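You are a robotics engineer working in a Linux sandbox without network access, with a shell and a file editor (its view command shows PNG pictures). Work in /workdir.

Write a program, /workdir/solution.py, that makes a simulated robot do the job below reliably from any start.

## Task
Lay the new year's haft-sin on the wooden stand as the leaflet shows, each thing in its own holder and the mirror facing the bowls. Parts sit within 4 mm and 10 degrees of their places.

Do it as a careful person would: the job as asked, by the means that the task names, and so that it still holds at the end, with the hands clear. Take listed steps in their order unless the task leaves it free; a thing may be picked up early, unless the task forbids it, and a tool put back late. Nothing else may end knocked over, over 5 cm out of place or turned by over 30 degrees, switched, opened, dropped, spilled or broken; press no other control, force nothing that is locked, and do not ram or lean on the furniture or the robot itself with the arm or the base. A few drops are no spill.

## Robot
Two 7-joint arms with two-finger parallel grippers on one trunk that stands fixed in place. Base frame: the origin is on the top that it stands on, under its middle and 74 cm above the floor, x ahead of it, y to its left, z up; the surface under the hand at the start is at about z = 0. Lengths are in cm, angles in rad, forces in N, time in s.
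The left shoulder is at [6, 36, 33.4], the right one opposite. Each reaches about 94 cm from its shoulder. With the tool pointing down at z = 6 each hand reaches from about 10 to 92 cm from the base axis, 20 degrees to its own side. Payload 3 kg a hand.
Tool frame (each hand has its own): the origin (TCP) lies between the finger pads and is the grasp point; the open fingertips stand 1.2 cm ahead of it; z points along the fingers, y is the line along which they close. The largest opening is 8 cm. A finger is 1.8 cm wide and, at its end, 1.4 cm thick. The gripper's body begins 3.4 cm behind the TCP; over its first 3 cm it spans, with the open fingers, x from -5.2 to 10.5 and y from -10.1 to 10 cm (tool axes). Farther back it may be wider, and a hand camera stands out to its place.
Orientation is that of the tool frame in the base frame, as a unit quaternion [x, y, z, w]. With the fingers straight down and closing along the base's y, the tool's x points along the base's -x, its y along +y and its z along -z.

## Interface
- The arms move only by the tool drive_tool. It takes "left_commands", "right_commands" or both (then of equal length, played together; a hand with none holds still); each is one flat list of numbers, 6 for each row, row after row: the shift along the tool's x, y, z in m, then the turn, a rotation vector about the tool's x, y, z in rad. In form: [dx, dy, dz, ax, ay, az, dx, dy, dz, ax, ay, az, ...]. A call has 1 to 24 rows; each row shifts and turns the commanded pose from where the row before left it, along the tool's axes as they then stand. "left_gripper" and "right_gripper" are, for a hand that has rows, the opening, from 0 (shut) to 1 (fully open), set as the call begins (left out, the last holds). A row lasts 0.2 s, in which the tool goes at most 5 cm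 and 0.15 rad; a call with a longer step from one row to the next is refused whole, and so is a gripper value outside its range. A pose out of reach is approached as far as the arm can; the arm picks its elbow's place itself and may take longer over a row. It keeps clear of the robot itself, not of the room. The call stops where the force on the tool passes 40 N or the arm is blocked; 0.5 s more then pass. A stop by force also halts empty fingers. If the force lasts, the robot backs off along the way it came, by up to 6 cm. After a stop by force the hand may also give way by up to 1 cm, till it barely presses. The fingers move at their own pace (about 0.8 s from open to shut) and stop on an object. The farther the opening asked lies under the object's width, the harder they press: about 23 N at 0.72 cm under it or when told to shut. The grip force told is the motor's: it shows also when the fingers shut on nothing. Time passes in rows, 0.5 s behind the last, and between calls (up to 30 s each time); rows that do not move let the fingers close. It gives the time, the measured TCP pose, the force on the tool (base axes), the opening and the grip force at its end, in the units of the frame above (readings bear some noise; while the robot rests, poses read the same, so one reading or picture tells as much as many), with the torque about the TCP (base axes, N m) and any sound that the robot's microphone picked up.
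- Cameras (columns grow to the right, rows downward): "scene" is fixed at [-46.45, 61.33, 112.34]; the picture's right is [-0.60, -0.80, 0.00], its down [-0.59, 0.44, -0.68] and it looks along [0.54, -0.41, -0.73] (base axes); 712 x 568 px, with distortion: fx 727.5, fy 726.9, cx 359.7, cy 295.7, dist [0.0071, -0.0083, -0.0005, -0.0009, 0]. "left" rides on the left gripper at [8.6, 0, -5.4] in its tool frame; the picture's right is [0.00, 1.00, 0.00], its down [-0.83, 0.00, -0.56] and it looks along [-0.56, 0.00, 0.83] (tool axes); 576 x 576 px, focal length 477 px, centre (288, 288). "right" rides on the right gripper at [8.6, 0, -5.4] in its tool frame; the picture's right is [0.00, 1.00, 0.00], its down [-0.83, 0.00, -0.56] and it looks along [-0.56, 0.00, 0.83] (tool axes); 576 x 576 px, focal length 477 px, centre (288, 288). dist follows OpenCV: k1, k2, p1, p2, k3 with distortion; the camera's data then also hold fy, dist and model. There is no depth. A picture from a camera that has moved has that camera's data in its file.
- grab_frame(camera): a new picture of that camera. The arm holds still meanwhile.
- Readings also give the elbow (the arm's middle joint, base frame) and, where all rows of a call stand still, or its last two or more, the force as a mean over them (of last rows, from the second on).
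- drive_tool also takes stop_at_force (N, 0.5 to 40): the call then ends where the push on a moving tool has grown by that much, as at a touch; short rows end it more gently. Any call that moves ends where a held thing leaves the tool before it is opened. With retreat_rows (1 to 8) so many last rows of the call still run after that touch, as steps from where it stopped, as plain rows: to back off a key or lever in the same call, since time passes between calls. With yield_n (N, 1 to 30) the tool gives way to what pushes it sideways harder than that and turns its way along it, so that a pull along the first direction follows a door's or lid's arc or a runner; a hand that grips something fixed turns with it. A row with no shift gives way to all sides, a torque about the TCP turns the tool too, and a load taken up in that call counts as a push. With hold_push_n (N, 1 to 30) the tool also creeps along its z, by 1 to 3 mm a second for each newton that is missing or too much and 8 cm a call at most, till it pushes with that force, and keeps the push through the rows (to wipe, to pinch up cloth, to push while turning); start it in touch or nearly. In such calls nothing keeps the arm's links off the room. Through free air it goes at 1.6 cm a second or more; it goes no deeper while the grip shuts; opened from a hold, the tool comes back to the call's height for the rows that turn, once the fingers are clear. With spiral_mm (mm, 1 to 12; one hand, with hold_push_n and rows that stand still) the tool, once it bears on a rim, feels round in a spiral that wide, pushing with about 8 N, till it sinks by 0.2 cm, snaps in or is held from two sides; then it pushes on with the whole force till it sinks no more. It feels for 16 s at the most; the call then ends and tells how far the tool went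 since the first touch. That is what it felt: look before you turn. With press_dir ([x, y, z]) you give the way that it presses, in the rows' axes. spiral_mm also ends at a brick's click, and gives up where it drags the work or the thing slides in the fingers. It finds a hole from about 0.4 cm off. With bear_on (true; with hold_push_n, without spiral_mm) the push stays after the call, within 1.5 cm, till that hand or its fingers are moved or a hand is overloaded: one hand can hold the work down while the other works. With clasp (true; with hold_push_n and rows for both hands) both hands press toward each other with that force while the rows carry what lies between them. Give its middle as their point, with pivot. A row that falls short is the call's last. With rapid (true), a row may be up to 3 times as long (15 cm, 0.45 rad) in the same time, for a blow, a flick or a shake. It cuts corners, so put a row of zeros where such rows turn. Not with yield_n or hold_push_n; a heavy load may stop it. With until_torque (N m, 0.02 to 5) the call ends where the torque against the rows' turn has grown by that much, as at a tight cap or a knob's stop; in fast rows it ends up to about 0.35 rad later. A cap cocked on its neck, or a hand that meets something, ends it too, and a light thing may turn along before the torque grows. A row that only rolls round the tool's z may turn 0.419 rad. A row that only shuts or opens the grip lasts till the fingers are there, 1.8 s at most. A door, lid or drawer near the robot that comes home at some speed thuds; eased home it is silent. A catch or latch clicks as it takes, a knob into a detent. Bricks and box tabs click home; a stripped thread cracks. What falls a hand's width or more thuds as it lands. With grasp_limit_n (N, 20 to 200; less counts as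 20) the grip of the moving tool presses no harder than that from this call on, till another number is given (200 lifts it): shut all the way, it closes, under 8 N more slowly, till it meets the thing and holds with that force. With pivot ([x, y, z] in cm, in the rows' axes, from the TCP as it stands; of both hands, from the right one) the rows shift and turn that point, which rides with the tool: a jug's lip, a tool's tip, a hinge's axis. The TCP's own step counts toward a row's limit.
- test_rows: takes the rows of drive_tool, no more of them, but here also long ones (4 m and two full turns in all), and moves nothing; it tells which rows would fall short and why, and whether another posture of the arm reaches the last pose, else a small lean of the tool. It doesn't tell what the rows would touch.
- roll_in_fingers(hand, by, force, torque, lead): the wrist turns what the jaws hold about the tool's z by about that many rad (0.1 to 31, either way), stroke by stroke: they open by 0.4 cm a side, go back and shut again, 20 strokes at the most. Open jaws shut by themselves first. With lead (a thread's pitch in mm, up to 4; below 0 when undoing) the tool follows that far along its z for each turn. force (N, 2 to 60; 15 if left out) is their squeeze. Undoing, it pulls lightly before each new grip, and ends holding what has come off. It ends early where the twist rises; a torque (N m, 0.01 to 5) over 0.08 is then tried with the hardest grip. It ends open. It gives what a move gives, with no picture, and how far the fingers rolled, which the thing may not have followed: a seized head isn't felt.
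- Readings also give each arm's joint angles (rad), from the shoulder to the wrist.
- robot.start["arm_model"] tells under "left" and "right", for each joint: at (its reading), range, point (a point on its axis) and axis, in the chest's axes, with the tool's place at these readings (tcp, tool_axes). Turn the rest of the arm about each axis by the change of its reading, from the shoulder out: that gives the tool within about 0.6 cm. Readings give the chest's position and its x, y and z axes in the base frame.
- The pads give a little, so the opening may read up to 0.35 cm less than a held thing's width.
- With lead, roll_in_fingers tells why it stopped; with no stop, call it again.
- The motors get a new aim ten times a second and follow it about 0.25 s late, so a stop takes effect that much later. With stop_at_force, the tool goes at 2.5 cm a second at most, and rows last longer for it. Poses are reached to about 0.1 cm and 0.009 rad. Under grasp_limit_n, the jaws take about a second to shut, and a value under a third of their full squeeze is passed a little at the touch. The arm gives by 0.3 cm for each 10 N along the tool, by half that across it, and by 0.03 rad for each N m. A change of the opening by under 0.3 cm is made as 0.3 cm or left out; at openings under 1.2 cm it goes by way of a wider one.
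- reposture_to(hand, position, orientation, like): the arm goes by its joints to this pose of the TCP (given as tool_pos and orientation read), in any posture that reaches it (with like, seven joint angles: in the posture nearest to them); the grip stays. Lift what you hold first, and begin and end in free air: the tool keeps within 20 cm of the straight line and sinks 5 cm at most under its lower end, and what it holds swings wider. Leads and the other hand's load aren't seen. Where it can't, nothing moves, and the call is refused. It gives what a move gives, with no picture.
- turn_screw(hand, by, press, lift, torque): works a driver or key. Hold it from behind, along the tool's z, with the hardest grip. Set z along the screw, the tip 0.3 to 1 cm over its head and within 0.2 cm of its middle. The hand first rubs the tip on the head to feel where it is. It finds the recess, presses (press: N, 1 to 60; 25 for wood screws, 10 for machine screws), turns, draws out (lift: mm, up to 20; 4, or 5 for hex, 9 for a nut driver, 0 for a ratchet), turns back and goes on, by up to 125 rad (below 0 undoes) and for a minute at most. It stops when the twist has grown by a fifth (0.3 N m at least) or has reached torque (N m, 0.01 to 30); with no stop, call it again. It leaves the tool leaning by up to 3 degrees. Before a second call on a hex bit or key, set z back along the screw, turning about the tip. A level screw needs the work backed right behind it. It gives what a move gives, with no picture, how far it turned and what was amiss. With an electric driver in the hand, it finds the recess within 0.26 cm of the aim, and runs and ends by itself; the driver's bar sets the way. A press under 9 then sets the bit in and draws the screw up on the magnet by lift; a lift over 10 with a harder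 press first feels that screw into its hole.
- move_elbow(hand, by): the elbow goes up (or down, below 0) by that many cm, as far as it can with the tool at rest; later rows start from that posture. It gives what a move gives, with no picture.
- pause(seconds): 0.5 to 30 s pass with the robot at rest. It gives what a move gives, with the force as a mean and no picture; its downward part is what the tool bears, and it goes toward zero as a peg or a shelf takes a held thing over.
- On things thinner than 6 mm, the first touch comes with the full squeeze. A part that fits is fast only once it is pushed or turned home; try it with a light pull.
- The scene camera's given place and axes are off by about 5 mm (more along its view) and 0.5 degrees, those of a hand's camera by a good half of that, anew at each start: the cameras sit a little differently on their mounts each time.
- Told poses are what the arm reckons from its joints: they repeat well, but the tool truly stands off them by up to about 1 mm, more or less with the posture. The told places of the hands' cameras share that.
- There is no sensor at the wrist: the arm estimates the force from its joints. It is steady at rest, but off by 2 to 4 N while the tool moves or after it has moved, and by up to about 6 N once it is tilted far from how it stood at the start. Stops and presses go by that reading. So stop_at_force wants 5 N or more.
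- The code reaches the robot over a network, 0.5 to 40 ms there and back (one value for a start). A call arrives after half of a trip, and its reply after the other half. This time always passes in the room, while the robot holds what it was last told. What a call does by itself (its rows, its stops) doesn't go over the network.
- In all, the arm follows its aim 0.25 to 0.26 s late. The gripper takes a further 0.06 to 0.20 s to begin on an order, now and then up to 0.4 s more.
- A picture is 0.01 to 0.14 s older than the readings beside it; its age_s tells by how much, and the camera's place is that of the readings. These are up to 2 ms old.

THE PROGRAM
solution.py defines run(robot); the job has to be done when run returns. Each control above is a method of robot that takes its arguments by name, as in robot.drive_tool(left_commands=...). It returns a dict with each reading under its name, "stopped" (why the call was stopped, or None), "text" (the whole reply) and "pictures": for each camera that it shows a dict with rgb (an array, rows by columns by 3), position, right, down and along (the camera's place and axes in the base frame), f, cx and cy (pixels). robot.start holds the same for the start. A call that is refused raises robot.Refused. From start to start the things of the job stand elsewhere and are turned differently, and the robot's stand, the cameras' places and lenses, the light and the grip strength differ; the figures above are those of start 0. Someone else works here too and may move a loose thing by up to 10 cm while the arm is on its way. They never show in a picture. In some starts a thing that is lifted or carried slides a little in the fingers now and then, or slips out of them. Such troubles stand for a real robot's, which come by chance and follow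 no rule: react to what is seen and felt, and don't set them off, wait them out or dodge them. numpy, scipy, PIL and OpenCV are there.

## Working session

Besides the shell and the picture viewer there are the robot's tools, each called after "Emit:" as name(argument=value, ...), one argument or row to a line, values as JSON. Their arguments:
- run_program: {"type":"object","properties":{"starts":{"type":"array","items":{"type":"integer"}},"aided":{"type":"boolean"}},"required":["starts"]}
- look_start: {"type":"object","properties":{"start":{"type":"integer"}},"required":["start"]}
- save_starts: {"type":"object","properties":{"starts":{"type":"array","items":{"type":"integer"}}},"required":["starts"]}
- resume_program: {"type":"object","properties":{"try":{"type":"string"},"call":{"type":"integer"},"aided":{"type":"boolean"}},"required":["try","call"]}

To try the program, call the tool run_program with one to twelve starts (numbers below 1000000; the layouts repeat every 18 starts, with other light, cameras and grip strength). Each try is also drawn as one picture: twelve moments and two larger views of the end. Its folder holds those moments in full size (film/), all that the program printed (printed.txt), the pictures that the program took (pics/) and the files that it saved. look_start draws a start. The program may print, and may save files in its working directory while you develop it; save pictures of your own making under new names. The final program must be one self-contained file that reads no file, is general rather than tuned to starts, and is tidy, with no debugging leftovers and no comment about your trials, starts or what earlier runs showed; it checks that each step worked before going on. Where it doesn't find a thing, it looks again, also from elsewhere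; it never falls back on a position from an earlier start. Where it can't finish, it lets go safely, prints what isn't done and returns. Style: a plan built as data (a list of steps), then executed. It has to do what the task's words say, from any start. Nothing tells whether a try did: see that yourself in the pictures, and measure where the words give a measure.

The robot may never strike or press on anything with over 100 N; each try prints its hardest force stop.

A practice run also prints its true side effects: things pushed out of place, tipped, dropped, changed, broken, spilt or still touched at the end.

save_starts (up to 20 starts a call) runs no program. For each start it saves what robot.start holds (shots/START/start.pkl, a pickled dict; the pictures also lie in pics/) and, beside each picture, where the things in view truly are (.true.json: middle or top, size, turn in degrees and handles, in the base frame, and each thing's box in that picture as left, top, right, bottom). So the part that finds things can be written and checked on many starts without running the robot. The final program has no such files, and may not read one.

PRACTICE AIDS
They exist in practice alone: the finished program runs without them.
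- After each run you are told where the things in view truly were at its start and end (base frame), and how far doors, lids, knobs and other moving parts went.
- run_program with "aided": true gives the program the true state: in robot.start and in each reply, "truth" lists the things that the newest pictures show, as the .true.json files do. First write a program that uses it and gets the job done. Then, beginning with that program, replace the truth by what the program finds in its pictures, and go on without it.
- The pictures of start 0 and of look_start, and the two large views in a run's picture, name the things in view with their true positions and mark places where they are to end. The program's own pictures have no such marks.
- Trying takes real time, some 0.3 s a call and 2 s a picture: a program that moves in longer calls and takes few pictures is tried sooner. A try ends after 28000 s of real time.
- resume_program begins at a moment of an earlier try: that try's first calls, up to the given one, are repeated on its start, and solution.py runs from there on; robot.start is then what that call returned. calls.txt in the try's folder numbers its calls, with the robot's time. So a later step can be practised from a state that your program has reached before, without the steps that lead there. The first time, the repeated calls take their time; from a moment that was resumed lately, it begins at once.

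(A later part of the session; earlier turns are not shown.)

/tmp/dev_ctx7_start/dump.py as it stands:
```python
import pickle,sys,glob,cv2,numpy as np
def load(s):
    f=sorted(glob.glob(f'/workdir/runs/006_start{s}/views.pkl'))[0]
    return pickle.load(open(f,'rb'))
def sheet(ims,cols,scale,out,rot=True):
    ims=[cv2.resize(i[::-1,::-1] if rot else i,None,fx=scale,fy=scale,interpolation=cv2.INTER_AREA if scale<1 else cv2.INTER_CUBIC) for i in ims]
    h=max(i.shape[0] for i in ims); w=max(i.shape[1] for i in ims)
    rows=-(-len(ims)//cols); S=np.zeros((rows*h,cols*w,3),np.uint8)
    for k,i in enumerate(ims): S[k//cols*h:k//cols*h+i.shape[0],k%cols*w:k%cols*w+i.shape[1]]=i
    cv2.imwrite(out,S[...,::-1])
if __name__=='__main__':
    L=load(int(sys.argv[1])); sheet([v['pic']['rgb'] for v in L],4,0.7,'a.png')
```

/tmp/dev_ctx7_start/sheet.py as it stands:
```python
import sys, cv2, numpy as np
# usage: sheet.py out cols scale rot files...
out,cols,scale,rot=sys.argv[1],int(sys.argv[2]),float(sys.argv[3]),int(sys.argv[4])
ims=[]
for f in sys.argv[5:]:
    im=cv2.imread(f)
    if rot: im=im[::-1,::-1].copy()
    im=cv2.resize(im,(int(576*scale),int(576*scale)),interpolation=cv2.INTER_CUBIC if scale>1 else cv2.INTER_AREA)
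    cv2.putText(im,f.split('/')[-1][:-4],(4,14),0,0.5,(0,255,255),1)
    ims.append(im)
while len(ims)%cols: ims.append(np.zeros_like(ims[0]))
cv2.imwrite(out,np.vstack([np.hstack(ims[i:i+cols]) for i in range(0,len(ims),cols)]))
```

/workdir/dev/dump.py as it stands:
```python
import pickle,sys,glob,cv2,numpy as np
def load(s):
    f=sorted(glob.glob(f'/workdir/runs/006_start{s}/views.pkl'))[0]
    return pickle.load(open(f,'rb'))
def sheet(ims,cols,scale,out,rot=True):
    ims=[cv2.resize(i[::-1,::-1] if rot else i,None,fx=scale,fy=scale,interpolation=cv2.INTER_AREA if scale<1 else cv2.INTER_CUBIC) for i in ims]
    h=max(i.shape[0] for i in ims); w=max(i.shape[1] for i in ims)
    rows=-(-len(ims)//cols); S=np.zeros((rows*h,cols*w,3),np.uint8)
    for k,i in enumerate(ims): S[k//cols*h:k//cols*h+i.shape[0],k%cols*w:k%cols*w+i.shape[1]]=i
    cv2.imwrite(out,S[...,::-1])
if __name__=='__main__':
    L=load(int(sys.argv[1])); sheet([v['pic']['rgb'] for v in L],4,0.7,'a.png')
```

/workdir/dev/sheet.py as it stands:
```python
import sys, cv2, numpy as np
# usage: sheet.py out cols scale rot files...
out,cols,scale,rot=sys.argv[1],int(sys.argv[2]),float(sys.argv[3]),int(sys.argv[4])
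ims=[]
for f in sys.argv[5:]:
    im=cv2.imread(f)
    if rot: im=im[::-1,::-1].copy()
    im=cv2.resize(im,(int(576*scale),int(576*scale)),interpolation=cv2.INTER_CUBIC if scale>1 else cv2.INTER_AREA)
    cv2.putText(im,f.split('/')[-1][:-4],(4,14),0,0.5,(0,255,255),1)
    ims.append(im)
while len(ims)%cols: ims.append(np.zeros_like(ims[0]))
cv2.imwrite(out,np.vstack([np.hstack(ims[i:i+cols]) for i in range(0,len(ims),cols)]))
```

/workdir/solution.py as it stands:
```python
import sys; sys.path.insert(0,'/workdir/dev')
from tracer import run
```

```bash
cd /workdir && cat dev/t_fplan.py; cat dev/devlib.py; cat dev/x_drop.py | head -60; cat dev/build.sh; cat dev/ed.py
```

```text
from t_plan import *
from multiprocessing import Pool
C=pickle.load(open('fallen.pkl','rb')); F=pickle.load(open('fallen_fit.pkl','rb'))
def go(i):
    c=C[i]; arms,_=setup(0); things=[Thing(n,f,1,1,h) for n,f,h in c['views'][0]['things']]
    if i not in F or c['name']=='mirror': return
    th=Thing(c['name'],F[i]); things.append(th); stand=[t for t in things if t.name=='stand'][0]
    st=[s for s in PLAN if s['thing']==th.name and not any(t.holder==s['holder'] for t in things)][0]; h=HOLDERS[st['holder']]; goal=stand.frame@pose((h.x,h.y,STAND_TOP))
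    t0=time.process_time(); head=f"{i} {th.name} {th.middle} tilt {tilt(th.frame)/DEG:.0f} az {azimuth(th.frame)/DEG:.0f}"
    rs=[] if toppled(th) else plan_routes(arms,th,goal,things); what='direct'
    if not rs:
        d=next(detours(arms,th,goal,things),None)
        if d: what=f'{"self" if d[0] is th else d[0].name}>{d[1][:2,3]}'; rs=plan_routes(arms,d[0],d[1],things)
    if rs: r=rs[0]; print(head,what,r.arm.side,'leans',np.array(r.hold.leans)/DEG,'grip',r.hold.grip,'lift %.1f cost %.1f'%(r.hold.lift,r.cost),'%.0fs'%(time.process_time()-t0),flush=True)
    else: print(head,'FAIL ****','%.0fs'%(time.process_time()-t0),flush=True)
if __name__=='__main__':
    with Pool(2) as p: p.map(go,[int(a) for a in sys.argv[1:]] or range(len(C)),1)
import pickle,sys,glob,cv2,numpy as np,time
sys.path.insert(0,'/workdir/dev')
import hs
from hs import *
from dump import load,sheet
np.set_printoptions(precision=2,suppress=True,linewidth=170)
NAMES={'sumac bowl':'sumac','samanu bowl':'samanu','coin bowl':'coins','oleaster bowl':'oleaster','vinegar bowl':'vinegar','garlic bowl':'garlic','wheatgrass bowl':'wheatgrass','small apple':'apple','brass mirror':'mirror','red taper candle':'candle','blue wooden egg':'blue egg','yellow wooden egg':'yellow egg','leaflet':'leaflet','candle holder':'rack','egg rest':'egg rest','wooden stand':'stand'}
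class FakeArm:
    def __init__(s,side,tool,pic):
        s.side=side; s.gap=8.0; s.camera_fix=np.eye(4); s.camera_mount=np.linalg.inv(tool)@camera_frame(pic); s.white=np.full(3,5.2,"f4")
def views_of(s):
    L=load(s); arms={}; V=[]
    for v in L:
        if v['side'] not in arms: arms[v['side']]=FakeArm(v['side'],v['tool'],v['pic'])
        w=View(arms[v['side']],v['pic']); w.rgb=v['pic']['rgb']; w.tag=v['tag']; w.truth=v['truth']; V.append(w)
    T=[]
    for v in L:
        for x in v['truth']:
            if not any(x['name']==t['name'] and np.allclose(x['centre'],t['centre'],atol=.5) for t in T): T.append(x)
    return arms,V,pickle.load(open("/workdir/dev/lay.pkl","rb"))[s%18]
def draw(v,items,scale=1,crop=None,mask=None):
    im=v.rgb.astype("u1")
    if mask is not None: im[mask<.5]//=2
    im=cv2.resize(im,None,fx=scale,fy=scale,interpolation=cv2.INTER_CUBIC); allp=[]
    for frame,shapes in items:
        p,n=v.contours(frame,shapes) if isinstance(shapes,Kind) else v.outline(frame,shapes,3); uv=(v.project(moved(frame,p))+.5)*scale-.5; allp.append(uv)
        for u in uv:
            if abs(u).max()<5000: cv2.circle(im,(int(round(u[0])),int(round(u[1]))),0 if scale<2 else 1,(255,0,255),-1)
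    if crop:
        uv=np.vstack(allp); c=(uv.min(0)+uv.max(0))/2
        im=cv2.getRectSubPix(im,(crop,crop),(float(int(c[0])),float(int(c[1]))))
    return im
def vec(F): return np.r_[F[:3,3],Rotation.from_matrix(F[:3,:3]).as_rotvec()/DEG]
def true_frame(t):
    n=NAMES[t['name']]; F=pose((t['centre'][0],t['centre'][1],t['foot_top_z'][0]),(0,0,(t['yaw']+90)*DEG if not KINDS[n].round else 0))
    if n=='leaflet': F=F@pose((-9.65,0,0))
    return F
def calibrated(s):
    FX=pickle.load(open('/workdir/dev/fx.pkl','rb')); arms,V,T=views_of(s)
    for side in arms: arms[side].camera_fix=FX[s,side]
    return arms,V,pickle.load(open("/workdir/dev/lay.pkl","rb"))[s%18]
def old_views(run):
    B=pickle.load(open(f'/workdir/runs/{run}_start12/log.pkl','rb')); fx=np.load('/workdir/dev/ba1.npy'); out=[]
    for b in B:
        if b['cam']=='scene': out.append(None); continue
        st=b['st']; side=b['cam']; tool=pose(st[side+'_tool_pos'],Rotation.from_quat(st[side+'_orientation']).as_rotvec())
        a=FakeArm(side,tool,b['pic']); f=fx[:6] if side=='right' else fx[6:12]; a.camera_fix=pose(f[:3],f[3:]); a.gap=st[side+'_finger_gap']
        out.append(View(a,b['pic']))
    return out
def run_views(run,only=None):
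    L=pickle.load(open(sorted(glob.glob(f'/workdir/runs/{run}*/views.pkl'),key=len)[0],'rb')); V=[]; white={}
    for i,v in enumerate(L):
        if only is not None and i not in only and i>8: V.append(None); continue
        if v['pic']['rgb'].ndim<3: v['pic']['rgb']=cv2.imdecode(v['pic']['rgb'],1)
        a=FakeArm(v['side'],np.eye(4),v['pic']); a.camera_mount=v['mount']; a.camera_fix=v['fix']; a.gap=v['gap']; a.white=white.get(v['side'],a.white)
        w=View(a,v['pic']); w.rgb=v['pic']['rgb']; white[v['side']]=a.white; w.d=v; w.truth=v['truth']; w.things=[Thing(n,f,1,1,h) for n,f,h in v['things']]; V.append(w)
    return V
def show_fits(V,idx,cols=3,scale=1,out='a.png',only=None,pick=slice(None)):
    sheet([draw(V[i],[(f[3],KINDS[f[1]]) for f in V[i].d['fits'] if only is None or f[1]==only][pick],scale) for i in idx],cols,1,out)
def case_views(c):
    V=[]; white={}
    for v in c['views']:
        pic=dict(v['pic']); 
        if pic['rgb'].ndim<3: pic['rgb']=cv2.imdecode(pic['rgb'],1)
        a=FakeArm(v['side'],np.eye(4),pic); a.camera_mount=v['mount']; a.camera_fix=v['fix']; a.gap=v['gap']; a.white=white.get(v['side'],a.white)
        w=View(a,pic); w.rgb=pic['rgb']; white[v['side']]=a.white; w.d=v; w.truth=v['truth']; w.things=[Thing(n,f,1,1,h) for n,f,h in v['things']]; V.append(w)
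    return V
def crop_at(v,p,size=110,scale=1.6,im=None):
    u=v.project(np.array(p,float)); return cv2.resize(cv2.getRectSubPix(v.rgb if im is None else im,(size,size),(float(u[0]),float(u[1]))),None,fx=scale,fy=scale,interpolation=cv2.INTER_CUBIC)
def survey_views(run):
    L=pickle.load(open(f'/workdir/dev/sv/{run}.pkl','rb')); V=case_views(dict(views=L))
    n=next(i for i,v in enumerate(V) if len(v.things)>1); n=min(n,16)
    fix={s:[w for w in V if w.arm.side==s][-1].arm.camera_fix for s in('left','right')}
    for v in V: v.arm.camera_fix=fix[v.arm.side]
    T=[]
    for x in [x for v in V[:n] for x in v.truth]:
        if not any(x['name']==t['name'] and np.allclose(x['centre'],t['centre'],atol=.5) for t in T): T.append(x)
    return V[:n],V[-1].things,T
SURVEYS=[f.split('/')[-1][:-4] for f in sorted(glob.glob('/workdir/dev/sv/*.pkl'))]
# practice experiments: wheatgrass grasp variants / own deliberate drops
import os,tracer
from tracer import *
S=int(os.getcwd().split('start')[-1]); rng=np.random.default_rng(S)
def truth_of(job,arm,name,near):
    for cam in (arm.side,'scene'):
        arm.robot.grab_frame(camera=cam)
        tr=[t for t in STATE['truth'] if NAMES.get(t['name'])==name and not any(o.name==name and o.holder and np.linalg.norm(o.middle-t['centre'])<1.5 for o in job.things)]
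        if tr: return min(tr,key=lambda t:np.linalg.norm(np.array(t['centre'])-near))
def grass(robot):
    job=Job(robot); job.survey(); th=job.named('wheatgrass'); k=th.kind
    for lean,short,grip in [(-58,.5,3.2),(-62,.5,3.2),(-62,.75,3.3),(-66,.5,3.5),(-54,.5,3.2),(-58,.8,3.3),(-62,.3,3.2)]:
        k.leans,k.short,k.grip=(lean,),short,grip
        route=job.line_up(th,job.goal('back middle ring'))
        if not route: say('V',lean,short,grip,'no route'); continue
        arm=route.arm; out=[]; og=arm.set_gap
        def note():
            t=truth_of(job,arm,'wheatgrass',th.middle); out.append((t['centre'],t['tilt']))
        def sg(g): note(); out.append(arm.readings[arm.side+'_ft_force']); og(g); note()
        note(); arm.set_gap=sg; job.pick(route,th); arm.set_gap=og; g=arm.tool
        arm.move([shifted(g,6*UP)],stride=1.5); note(); arm.move([shifted(g,(3,3,8)),shifted(g,6*UP)],stride=3); note()
        arm.move([shifted(g,UP)],stride=1.5); arm.drive([shifted(g,-UP)],stride=.2,stop_at_force=6); let_go(arm,th)
        say('V',lean,short,grip,*out)
def drops(robot):
    job=Job(robot); job.survey()
    for step in PLAN:
        try:
            if rng.random()<(.55 if step['thing']!='mirror' else .7) and step['thing']!='apple' : job.attempt(step['thing'],step['holder']); continue
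            goal=job.goal(step['holder']); th=min((t for t in job.things if t.name==step['thing'] and not t.holder),key=lambda t:np.linalg.norm(t.place-goal[:3,3]))
            route=job.line_up(th,goal)
            if not route: continue
            arm=route.arm; way=tool_pose(route.carry); job.pick(route,th); arm.move([at_height(arm.tool,way[0,2,3])],stride=1.5)
            k=rng.integers(1,11); arm.move(way[:k],stride=3,swing=.1); at=arm.tool[:3,3]
            arm.drive(way[k-1:],stride=3,swing=.1,gap=th.kind.width+1); arm.call('pause',seconds=3)
            job.lose(th,at); job.travel(arm,PARKED); t=truth_of(job,arm,th.name,at); n=len(VIEWS)
            if not t: job.look_round(at*(1,1,0),2); t=truth_of(job,arm,th.name,at)
            if t: n=len(VIEWS); job.look_round(np.array(t['centre'])+rng.normal(0,1,3)*(1,1,0),4)
            say('D',th.name,'from',at,'to',t and (t['centre'],t['tilt']),'views',n,len(VIEWS))
            if t:
                for v in VIEWS[n:]: v['fallen']=(th.name,t)
                th.frame=pose(np.array(t['centre'])-th.kind.middle); th.holder='junk'; job.things.append(th)
        except Trouble: pass
def run(robot): tracer.run(robot,grass if S in(8,0) else drops)
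#!/bin/bash
cd /workdir/dev; cat p[0-9]_*.py > hs.py
def sub(f,*pairs):
    s=open(f).read()
    for a,b in zip(pairs[::2],pairs[1::2]):
        assert s.count(a)==1,(f,a,s.count(a))
        s=s.replace(a,b)
    open(f,'w').write(s)
```

```bash
cd /workdir && cat dev/t_plan.py; for r in 030_start38 031_start40 025_start9; do echo == $r; awk '/egg is not under|did not arrive/{f=1} f' runs/$r/trace.txt | grep -E "route|FOUND|held|touch|TROUBLE|LAY [a-z]+ egg|pick" | grep -v refused | cut -c1-200 | head -14; done; nproc; free -g | head -2
```

```text
from devlib import *
LAY=pickle.load(open('lay.pkl','rb'))
class R: pass
def setup(s):
    r=R(); r.start=pickle.load(open(f'/workdir/shots/{s}/start.pkl','rb')); rd=dict(r.start)
    arms=[Arm(r,rd,x) for x in('left','right')]; things=[Thing(NAMES[t['name']],true_frame(t)) for t in LAY[s]]
    if not any(t.name=='stand' for t in things): things.append(Thing('stand',pose((33.2,0,0))))
    if not any(t.name=='leaflet' for t in things): things.append(Thing('leaflet',pose((55.5,[t for t in things if t.name=='stand'][0].place[1]-32,0))))
    return arms,things
if __name__=='__main__':
  for s in map(int,sys.argv[1:]):
    arms,things=setup(s); stand=[t for t in things if t.name=='stand'][0]; out=[]; t0=time.process_time()
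    for step in PLAN:
        c=[t for t in things if t.name==step['thing'] and not t.holder]
        if not c: continue
        h=HOLDERS[step['holder']]; goal=stand.frame@pose((h.x,h.y,STAND_TOP)); th=min(c,key=lambda t:np.linalg.norm(t.place-goal[:3,3]))
        rs=plan_routes(arms,th,goal,things)
        if rs: r=rs[0]; out.append(f'{th.name[:3]} {r.arm.side[0]}{r.carry[0,4]/DEG:.0f} h{r.carry[0,2]:.0f} c{r.cost:.0f}')
        else: out.append(f'**{th.name} {th.place[:2]}')
        th.frame=goal; th.holder=step['holder']
    print(s,'%.0fs'%(time.process_time()-t0),' | '.join(out),flush=True)
== 030_start38
  TROUBLE the yellow egg is not under the hand t 574.0 call 365
  FOUND [ 36.17 -16.35   1.94] tilt 99 az -98 q1.00 a0.84 err [-0.03  0.05  0.92] truetilt 99 v 66
LAY yellow egg right cup t 640.1 call 404
  route yellow egg ('left', array([ 36.24, -16.35,  17.6 , -86.31, -41.  ]), array([  56.91,    8.48,   17.6 , -100.  ,   36.  ]), np.float64(24.0), 2.4, np.float64(0.1)) cpu 112
   v[68] pick yellow egg q1.00 a0.75 change [ 0.02 -0.07  0.    0.   -0.21 -0.21] tilt 98.4 err [-0.03  0.02  0.92] truetilt 99
  held [2.01 0.   1.83] gap 4.15
LAY yellow egg right cup t 717.0 call 428
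  FOUND [56.43  7.94  2.57] tilt 35 az -140 q0.93 a0.65 err [-0.07  0.04  1.36] truetilt 34 v 73
  route yellow egg ('right', array([ 56.63,   8.11,  20.56,  40.32, -11.  ]), array([ 12.31,  12.11,  20.56,  20.  , -46.17]), np.float64(7.0), 2.4, np.float64(0.0)) cpu 132
   v[75] pick yellow egg q1.00 a0.81 change [ 0.   -0.03 -0.   -0.   -0.28  1.88] tilt 34.8 err [-0.09  0.06  1.35] truetilt 34
  held [-1.72 -0.    2.16] gap 4.18
LAY yellow egg right cup t 814.2 call 476
  FOUND [11.9  12.1   2.71] tilt 0 az 0 q0.98 a0.69 err [0. 0. 0.] truetilt 0 v 80
  route yellow egg ('right', array([ 11.99,  12.13,  11.86,  20.  , -12.  ]), array([ 34.89,  -6.37,  11.86,  84.  , -12.  ]), np.float64(5.8), 2.6, 0.0) cpu 147
== 031_start40
  TROUBLE the left hand did not arrive: stopped in row 5 (left hand): the held thing left the tool; the commanded pose is now the measured one t 497.6 call 321
  FOUND [ 21.43 -12.41   1.94] tilt 98 az -11 q1.00 a0.79 err [-0.07 -0.01  1.22] truetilt 99 v 62
LAY yellow egg right cup t 570.1 call 363
  route yellow egg ('left', array([ 21.37, -12.39,  18.17, 169.06,  34.  ]), array([ 54.  ,  15.02,  18.17, 440.  , -56.  ]), np.float64(13.7), 2.4, np.float64(0.0)) cpu 67
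   v[64] pick yellow egg q1.00 a0.86 change [-0.03  0.01  0.   -0.    1.08  0.44] tilt 99.4 err [-0.1   0.01  1.22] truetilt 99
  held [-2.18  0.    1.45] gap 4.15
LAY yellow egg right cup t 640.0 call 390
  FOUND [54.1  14.94  2.71] tilt 0 az 0 q0.96 a0.67 err [0.1  0.04 0.  ] truetilt 0 v 69
  route yellow egg ('left', array([ 54.19,  14.94,  17.65,   4.  , -12.  ]), array([ 35.09,  -6.58,  17.65, -76.  , -12.  ]), np.float64(5.9), 2.6, 0.0) cpu 82
   v[71] pick yellow egg q0.96 a0.67 change [-0.03  0.    0.    0.    0.   -0.  ] tilt 0.0 err [ 0.09 -0.    0.  ] truetilt 0
  held [-0.5   0.    2.98] gap 4.15
   touch miss [-0.03 -0.02  0.03] gap 4.15 seated
LAY blue egg left cup t 720.6 call 438
  route blue egg ('right', array([54.11,  2.09, 25.3 , 56.  ,  0.  ]), array([35.02, 26.51, 25.3 , 96.  ,  0.  ]), np.float64(7.5), 2.6, 0.0) cpu 88
== 025_start9
  TROUBLE the blue egg is not under the hand t 527.9 call 401
  FOUND [63.53  2.37  2.05] tilt 72 az 139 q1.00 a0.77 err [ 0.03 -0.03  1.06] truetilt 71 v 61
LAY blue egg left cup t 591.5 call 441
  route blue egg ('left', array([ 63.66,   2.29,  16.39, 306.89,  19.  ]), array([ 56.94,   9.35,  16.39, 460.  , -52.33]), np.float64(10.6), 2.4, np.float64(0.0)) cpu 72
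   v[63] pick blue egg q1.00 a0.85 change [ 0.04 -0.    0.   -0.   -1.18 -0.19] tilt 70.5 err [0.   0.   1.05] truetilt 71
  held [-1.9  0.   2. ] gap 4.09
   touch miss [-0.01 -0.03  0.08] gap 4.09 True
LAY blue egg left cup t 644.6 call 462
  FOUND [56.79  9.02  2.71] tilt 0 az 0 q0.88 a0.62 err [-0.01  0.02  0.  ] truetilt 0 v 68
  route blue egg ('right', array([ 56.88,   8.99,  17.64, -20.  , -12.  ]), array([ 35.1 ,  26.51,  17.64,   8.  , -12.  ]), np.float64(6.0), 2.6, 0.0) cpu 85
   v[70] pick blue egg q1.00 a0.71 change [ 0.13 -0.11  0.    0.    0.   -0.  ] tilt 0.0 err [0.01 0.01 0.  ] truetilt 0
  held [-0.53  0.    3.  ] gap 3.99
   touch miss [ 0.02  0.04 -0.  ] gap 3.99 True
  route samanu ('left', array([  28.71,   41.42,   14.22, -140.  ,   24.  ]), array([  26.81,   17.99,   14.22, -180.  ,   24.  ]), np.float64(11.8), 3.4, 0.0) cpu 90
2
               total        used        free      shared  buff/cache   available
Mem:               3           0           3           0           0           3
```

```bash
cd /workdir && cd dev && python - <<'E'
import pickle,numpy as np,glob,collections
from devlib import *
C=pickle.load(open('fallen.pkl','rb'))
for c in C:
    t=c.get('truth') or c['views'][0].get('fallen')[1]
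    print(c['name'],t['tilt'],t['centre'],end=' | ')
E
cd /workdir; P=runs/033_start100/pics; python dev/sheet.py dev/a.png 6 0.4 1 $P/{477,480,498,501,506,510,514,520,523}_right.png $P/{545,549,554,558,562}_left.png $P/{571,574,592,595,599,603,608,614,617}_right.png $P/639_left.png
```

```text
mirror 87 [52.4, 22.0, 5.3] | apple 0 [39.2, 18.6, 2.6] | garlic 135 [31.7, -7.0, 4.3] | yellow egg 99 [31.2, -36.3, 1.9] | blue egg 99 [57.1, 4.8, 1.9] | sumac 157 [8.9, -12.1, 2.3] | oleaster 0 [42.5, 29.8, 2.4] | candle 19 [48.4, 14.6, 7.2] | candle 90 [44.8, 34.6, 0.9] | apple 68 [12.4, 19.4, 2.6] | yellow egg 0 [48.3, -20.9, 2.7] | blue egg 120 [20.4, 1.2, 2.1] | samanu 60 [29.6, 11.0, 4.0] | sumac 60 [12.6, 17.0, 2.4] | vinegar 180 [35.1, -27.2, 1.8] | oleaster 152 [10.2, -2.8, 2.4] | mirror 90 [47.0, 9.6, 5.2] | candle 90 [34.7, 28.7, 0.9] | wheatgrass 90 [36.3, 8.5, 4.6] | apple 180 [50.4, 10.3, 2.6] | blue egg 20 [34.3, 14.0, 4.5] | sumac 180 [10.8, 16.7, 2.3] | vinegar 180 [30.8, -21.5, 1.8] | oleaster 0 [25.5, -2.9, 4.9] | apple 85 [32.3, 11.7, 4.4] | garlic 0 [42.9, -47.2, 2.9] | yellow egg 99 [49.5, -38.7, 1.9] | blue egg 0 [32.1, -4.3, 4.5] | vinegar 0 [27.4, -17.5, 4.3] | oleaster 60 [18.9, 5.7, 2.4] | coins 0 [17.5, -13.5, 2.0] | mirror 90 [62.6, 11.5, 0.4] | wheatgrass 93 [17.9, -3.2, 2.8] | apple 0 [37.3, 35.4, 2.6] | garlic 0 [16.0, -23.4, 2.9] | samanu 0 [29.1, 16.9, 2.0] | oleaster 60 [42.1, 17.5, 2.4] | mirror 2 [40.9, 10.0, 10.1] | coins 60 [38.6, -58.7, 2.3] | coins 0 [57.1, 0.0, 2.0] | mirror 2 [41.5, -20.0, 10.1] | mirror 0 [44.8, 35.9, 9.1] | coins 0 [22.6, -35.3, 2.0] | mirror 0 [44.1, 14.0, 9.1] | garlic 0 [14.3, -16.3, 2.9] | oleaster 34 [25.9, 2.8, 4.5] | samanu 0 [55.4, 37.6, 2.0] | candle 0 [38.7, 15.0, 6.3] | garlic 0 [26.8, -50.2, 2.9] | garlic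 86 [31.5, 0.7, 4.5] | mirror 0 [44.1, 13.9, 9.1] | garlic 34 [33.4, -10.8, 5.0] | garlic 17 [34.1, -11.5, 4.9] | garlic 75 [33.6, -14.6, 4.6] | mirror 3 [40.9, -20.0, 10.1] | garlic 75 [33.5, -14.5, 4.6] | mirror 3 [40.8, -19.9, 10.1] | blue egg 71 [63.5, 2.4, 2.1] | blue egg 0 [56.8, 9.0, 2.8] | 
```

View /workdir/dev/a.png

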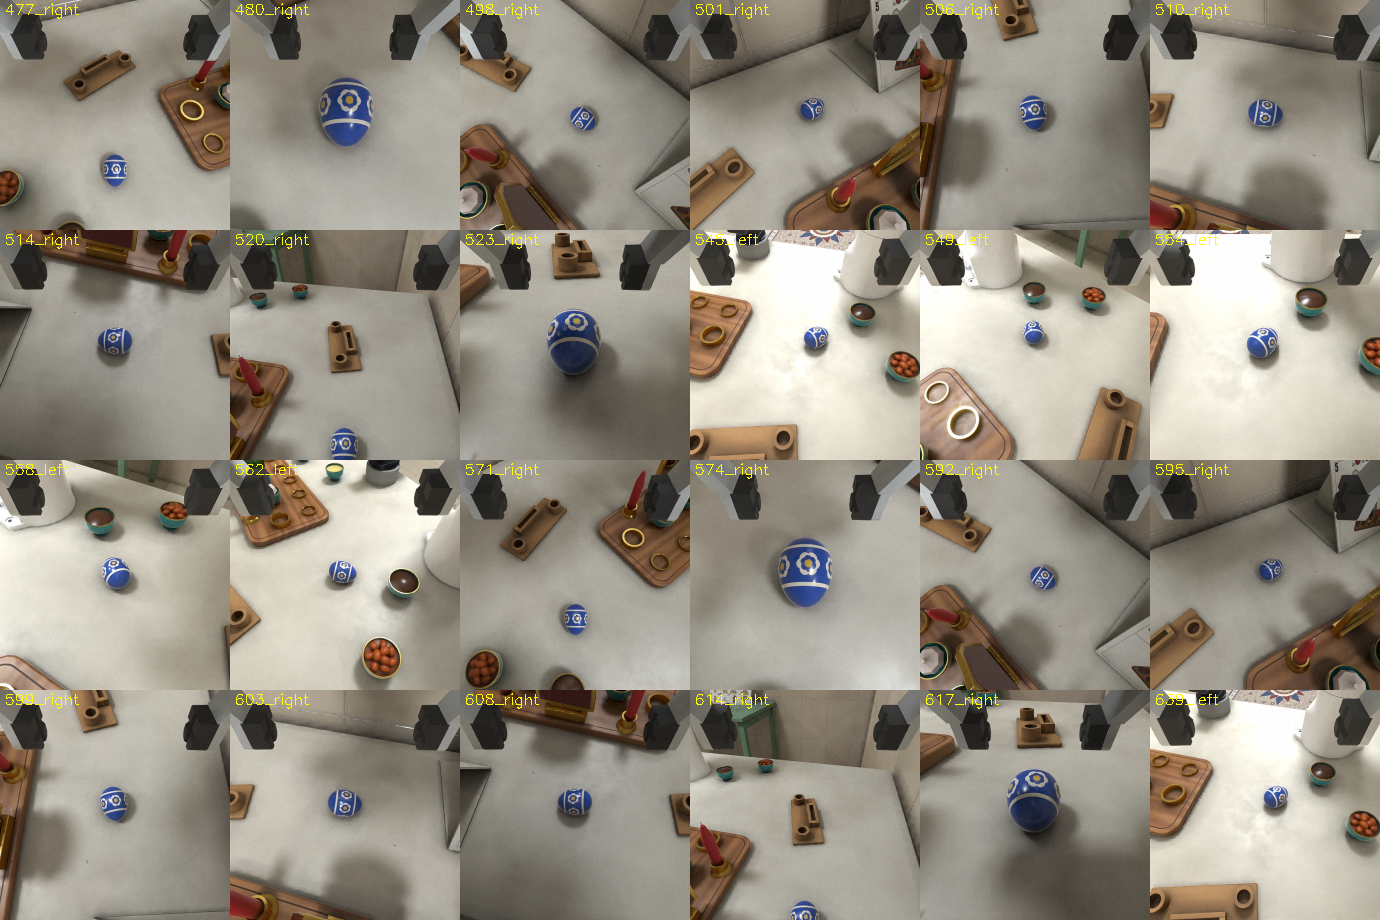

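```bash
cd /workdir && cat > dev/callmap.py <<'E'
import sys,glob,os
d=sys.argv[1]; g=[l.split()[0] for l in open(d+'/calls.txt') if 'grab_frame' in l]
p=sorted(f for f in os.listdir(d+'/pics') if f.endswith('.png') and not f.startswith('000'))
print(len(g),len(p)); print(' '.join(f'{a[:5]}={b}' for a,b in zip(p,g) if int(sys.argv[2])<=int(a[:3])<=int(sys.argv[3])))
E
python dev/callmap.py runs/033_start100 400 570; python dev/callmap.py runs/033_start103 300 380
```

```text
123 123
402_r=358 405_r=361 409_r=365 415_r=370 420_r=375 430_l=384 433_l=387 450_l=403 454_l=407 458_l=411 462_l=415 467_l=419 477_r=429 480_r=432 498_r=449 501_r=452 506_r=456 510_r=460 514_r=464 520_r=470 523_r=473 545_l=494 549_l=498 554_l=502 558_l=506 562_l=510
159 159
306_l=267 310_l=270 314_l=274 318_l=278 322_l=282 328_l=287 331_l=290 336_l=295 339_l=298 344_l=302 347_l=305 351_l=309 354_l=312 358_l=316 363_l=320 367_l=324 371_l=328 374_l=331 378_l=334
```

Emit:
save_starts(
  starts=[100,103],
)

```text
shots/100: start.pkl, pics/000_scene.true.json, pics/000_right.true.json, pics/000_left.true.json
shots/103: start.pkl, pics/000_scene.true.json, pics/000_right.true.json, pics/000_left.true.json
```

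```bash
cd /workdir && cat > dev/x_resume.py <<'E'
# practice: run the whole job anew from a resumed moment (needs shots/N/start.pkl)
import os,pickle,tracer,hs
from tracer import *
S=int(os.getcwd().split('start')[-1].split('_')[0])
def main(robot):
    saved=pickle.load(open(f'/workdir/shots/{S}/start.pkl','rb'))
    now=robot.pause(seconds=.5)
    robot.start={**saved,**now,'pictures':{c:robot.grab_frame(camera=c)['pictures'][c] for c in('left','right')}}
    hs.ATTEMPTS=int(open('/workdir/dev/attempts.txt').read())
    hs.run(robot)
def run(robot): tracer.run(robot,main)
E
echo 5 > dev/attempts.txt
printf "import sys; sys.path.insert(0,'/workdir/dev')\nfrom x_resume import run\n" > solution.py
```

```text
(no output)
```

Emit:
resume_program(
  try="033_start100",
  call=418,
  aided=true,
)

```text
start 100: the program ran to its end; ended at 1734 s after 598 calls; force stops 0; side effects: none; picture: runs/036_start100/film.png
truly, at the start (base frame, cm): sumac bowl middle [16.6, -23.4, 2.3], turned -80.0 degrees; samanu bowl middle [21.6, 35.2, 2.0], turned 59.0 degrees; coin bowl middle [40.7, -59.5, 2.0], turned 96.0 degrees; oleaster bowl middle [32.9, 43.5, 2.4], turned -33.0 degrees; vinegar bowl middle [12.9, -6.9, 1.8], turned -101.0 degrees; garlic bowl middle [31.9, -56.2, 2.9], turned 3.0 degrees; small apple middle [35.9, 29.4, 2.6], turned 115.0 degrees; brass mirror middle [54.3, 20.9, 9.1], turned -73.0 degrees; red taper candle middle [49.6, 26.3, 6.3], turned -73.0 degrees; red taper candle middle [53.4, 13.9, 6.3], turned -73.0 degrees; yellow wooden egg middle [24.7, -41.4, 2.7], turned -8.0 degrees; candle holder middle [52.6, 20.4, 1.4], turned -73.0 degrees; leaflet middle [65.6, -40.6, 13.3], turned -87.0 degrees
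truly, at the end (base frame, cm): sumac bowl middle [16.6, -23.4, 2.3], turned -80.0 degrees; samanu bowl middle [21.6, 35.2, 2.0], turned 59.0 degrees; coin bowl middle [40.7, -59.5, 2.0], turned 96.0 degrees; oleaster bowl middle [32.9, 43.5, 2.4], turned -33.0 degrees; vinegar bowl middle [12.9, -6.9, 1.8], turned -101.0 degrees; garlic bowl middle [34.6, -1.5, 4.7], turned -149.0 degrees; wheatgrass bowl middle [34.3, -9.9, 6.2], turned 166.0 degrees; small apple middle [34.5, -18.4, 4.4], turned 110.0 degrees; brass mirror middle [41.2, -10.0, 10.1], turned -90.0 degrees; red taper candle middle [40.8, -21.5, 7.3], turned -133.0 degrees; blue wooden egg middle [58.5, 3.1, 2.1], turned -4.0 degrees; yellow wooden egg middle [35.0, -26.4, 4.5], turned -44.0 degrees
Stopped: the blue egg does not come to sit in the left cup.
Not done: step 6, the blue egg into the left cup.
Not done: step 7, the samanu into the second front ring.
Not done: step 7, the sumac into the first front ring.
Not done: step 8, the vinegar into the fifth front ring.
Not done: step 8, the oleaster into the fourth front ring.
Not done: step 8, the coins into the third front ring.
```

```bash
cd /workdir; grep -E "route|FOUND|held|touch|TROUBLE|LAY [a-z]+ egg|pick|survey|MAKE" runs/036_start100/trace.txt | grep -v refused | cut -c1-200 | head -50
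```

```text
survey t 1181.5 views 70 [('blue egg', np.float64(0.56))] missing ['rack'] [33.26 -9.92  0.    0.    0.   -0.02] [ 0.07 -0.24 -0.37 -0.02 -0.31  0.26] [-0.13 -0.16 -0.6   0.15  0.22 -0.41]
LAY yellow egg right cup t 1295.4 call 382
LAY blue egg left cup t 1312.6 call 391
  TROUBLE the blue egg is not where it was seen t 1318.2 call 395
  FOUND [29.44 25.4   1.95] tilt 99 az 159 q1.00 a0.79 err [0.04 0.1  1.23] truetilt 99 v 100
LAY blue egg left cup t 1410.3 call 444
  MAKE WAY
  route blue egg ('right', array([ 29.77,  25.27,   9.43, 338.64,  -6.  ]), array([ 57.25,  -1.41,   9.43, 460.  , -56.  ]), np.float64(23.8), 2.4, np.float64(0.0)) cpu 65
   v[105] pick blue egg q1.00 a0.78 change [-0.05  0.01  0.   -0.    1.62  0.32] tilt 100.3 err [ 0.05 -0.02  1.24] truetilt 99
  held [-2.29  0.   -0.21] gap 4.13
LAY blue egg left cup t 1459.8 call 463
  FOUND [57.75 -3.78  2.02] tilt 99 az -79 q1.00 a0.83 err [0.05 0.12 1.29] truetilt 99 v 110
  MAKE WAY
  route blue egg ('right', array([ 57.71,  -3.58,   9.54, 101.06,  14.  ]), array([ 57.39,   8.32,   9.54, 120.  , -56.  ]), np.float64(18.6), 2.4, np.float64(0.0)) cpu 86
   v[112] pick blue egg q1.00 a0.79 change [ 0.04  0.02 -0.   -0.   -0.05 -0.41] tilt 98.8 err [0.08 0.09 1.29] truetilt 99
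  held [-2.36 -0.    0.7 ] gap 4.15
LAY blue egg left cup t 1537.8 call 503
  FOUND [59.23  5.52  1.91] tilt 99 az -60 q1.00 a0.81 err [0.13 0.12 1.19] truetilt 99 v 117
  MAKE WAY
  route blue egg ('right', array([ 59.16,   5.54,   9.62, 107.75,  34.  ]), array([ 57.  ,  -3.  ,   9.62, 100.  , -56.  ]), np.float64(15.4), 2.4, np.float64(0.0)) cpu 105
   v[119] pick blue egg q1.00 a0.81 change [-0.21 -0.05  0.    0.   -0.98  0.12] tilt 97.8 err [-0.01  0.27  1.19] truetilt 99
  held [-2.13 -0.    1.55] gap 4.11
LAY blue egg left cup t 1636.4 call 551
  FOUND [59.25 -6.89  1.98] tilt 99 az -96 q1.00 a0.77 err [0.05 0.11 0.96] truetilt 99 v 124
  MAKE WAY
  route blue egg ('right', array([59.28, -6.58,  9.47, 84.36, -1.  ]), array([ 57.65,   4.88,   9.47, 120.  , -56.  ]), np.float64(20.7), 2.4, np.float64(0.0)) cpu 129
   v[126] pick blue egg q1.00 a0.79 change [-0.01 -0.02  0.    0.    1.09  0.1 ] tilt 100.5 err [0.08 0.14 0.96] truetilt 99
  held [-2.31  0.   -0.  ] gap 4.13
  TROUBLE DEADEND the blue egg does not come to sit in the left cup
```

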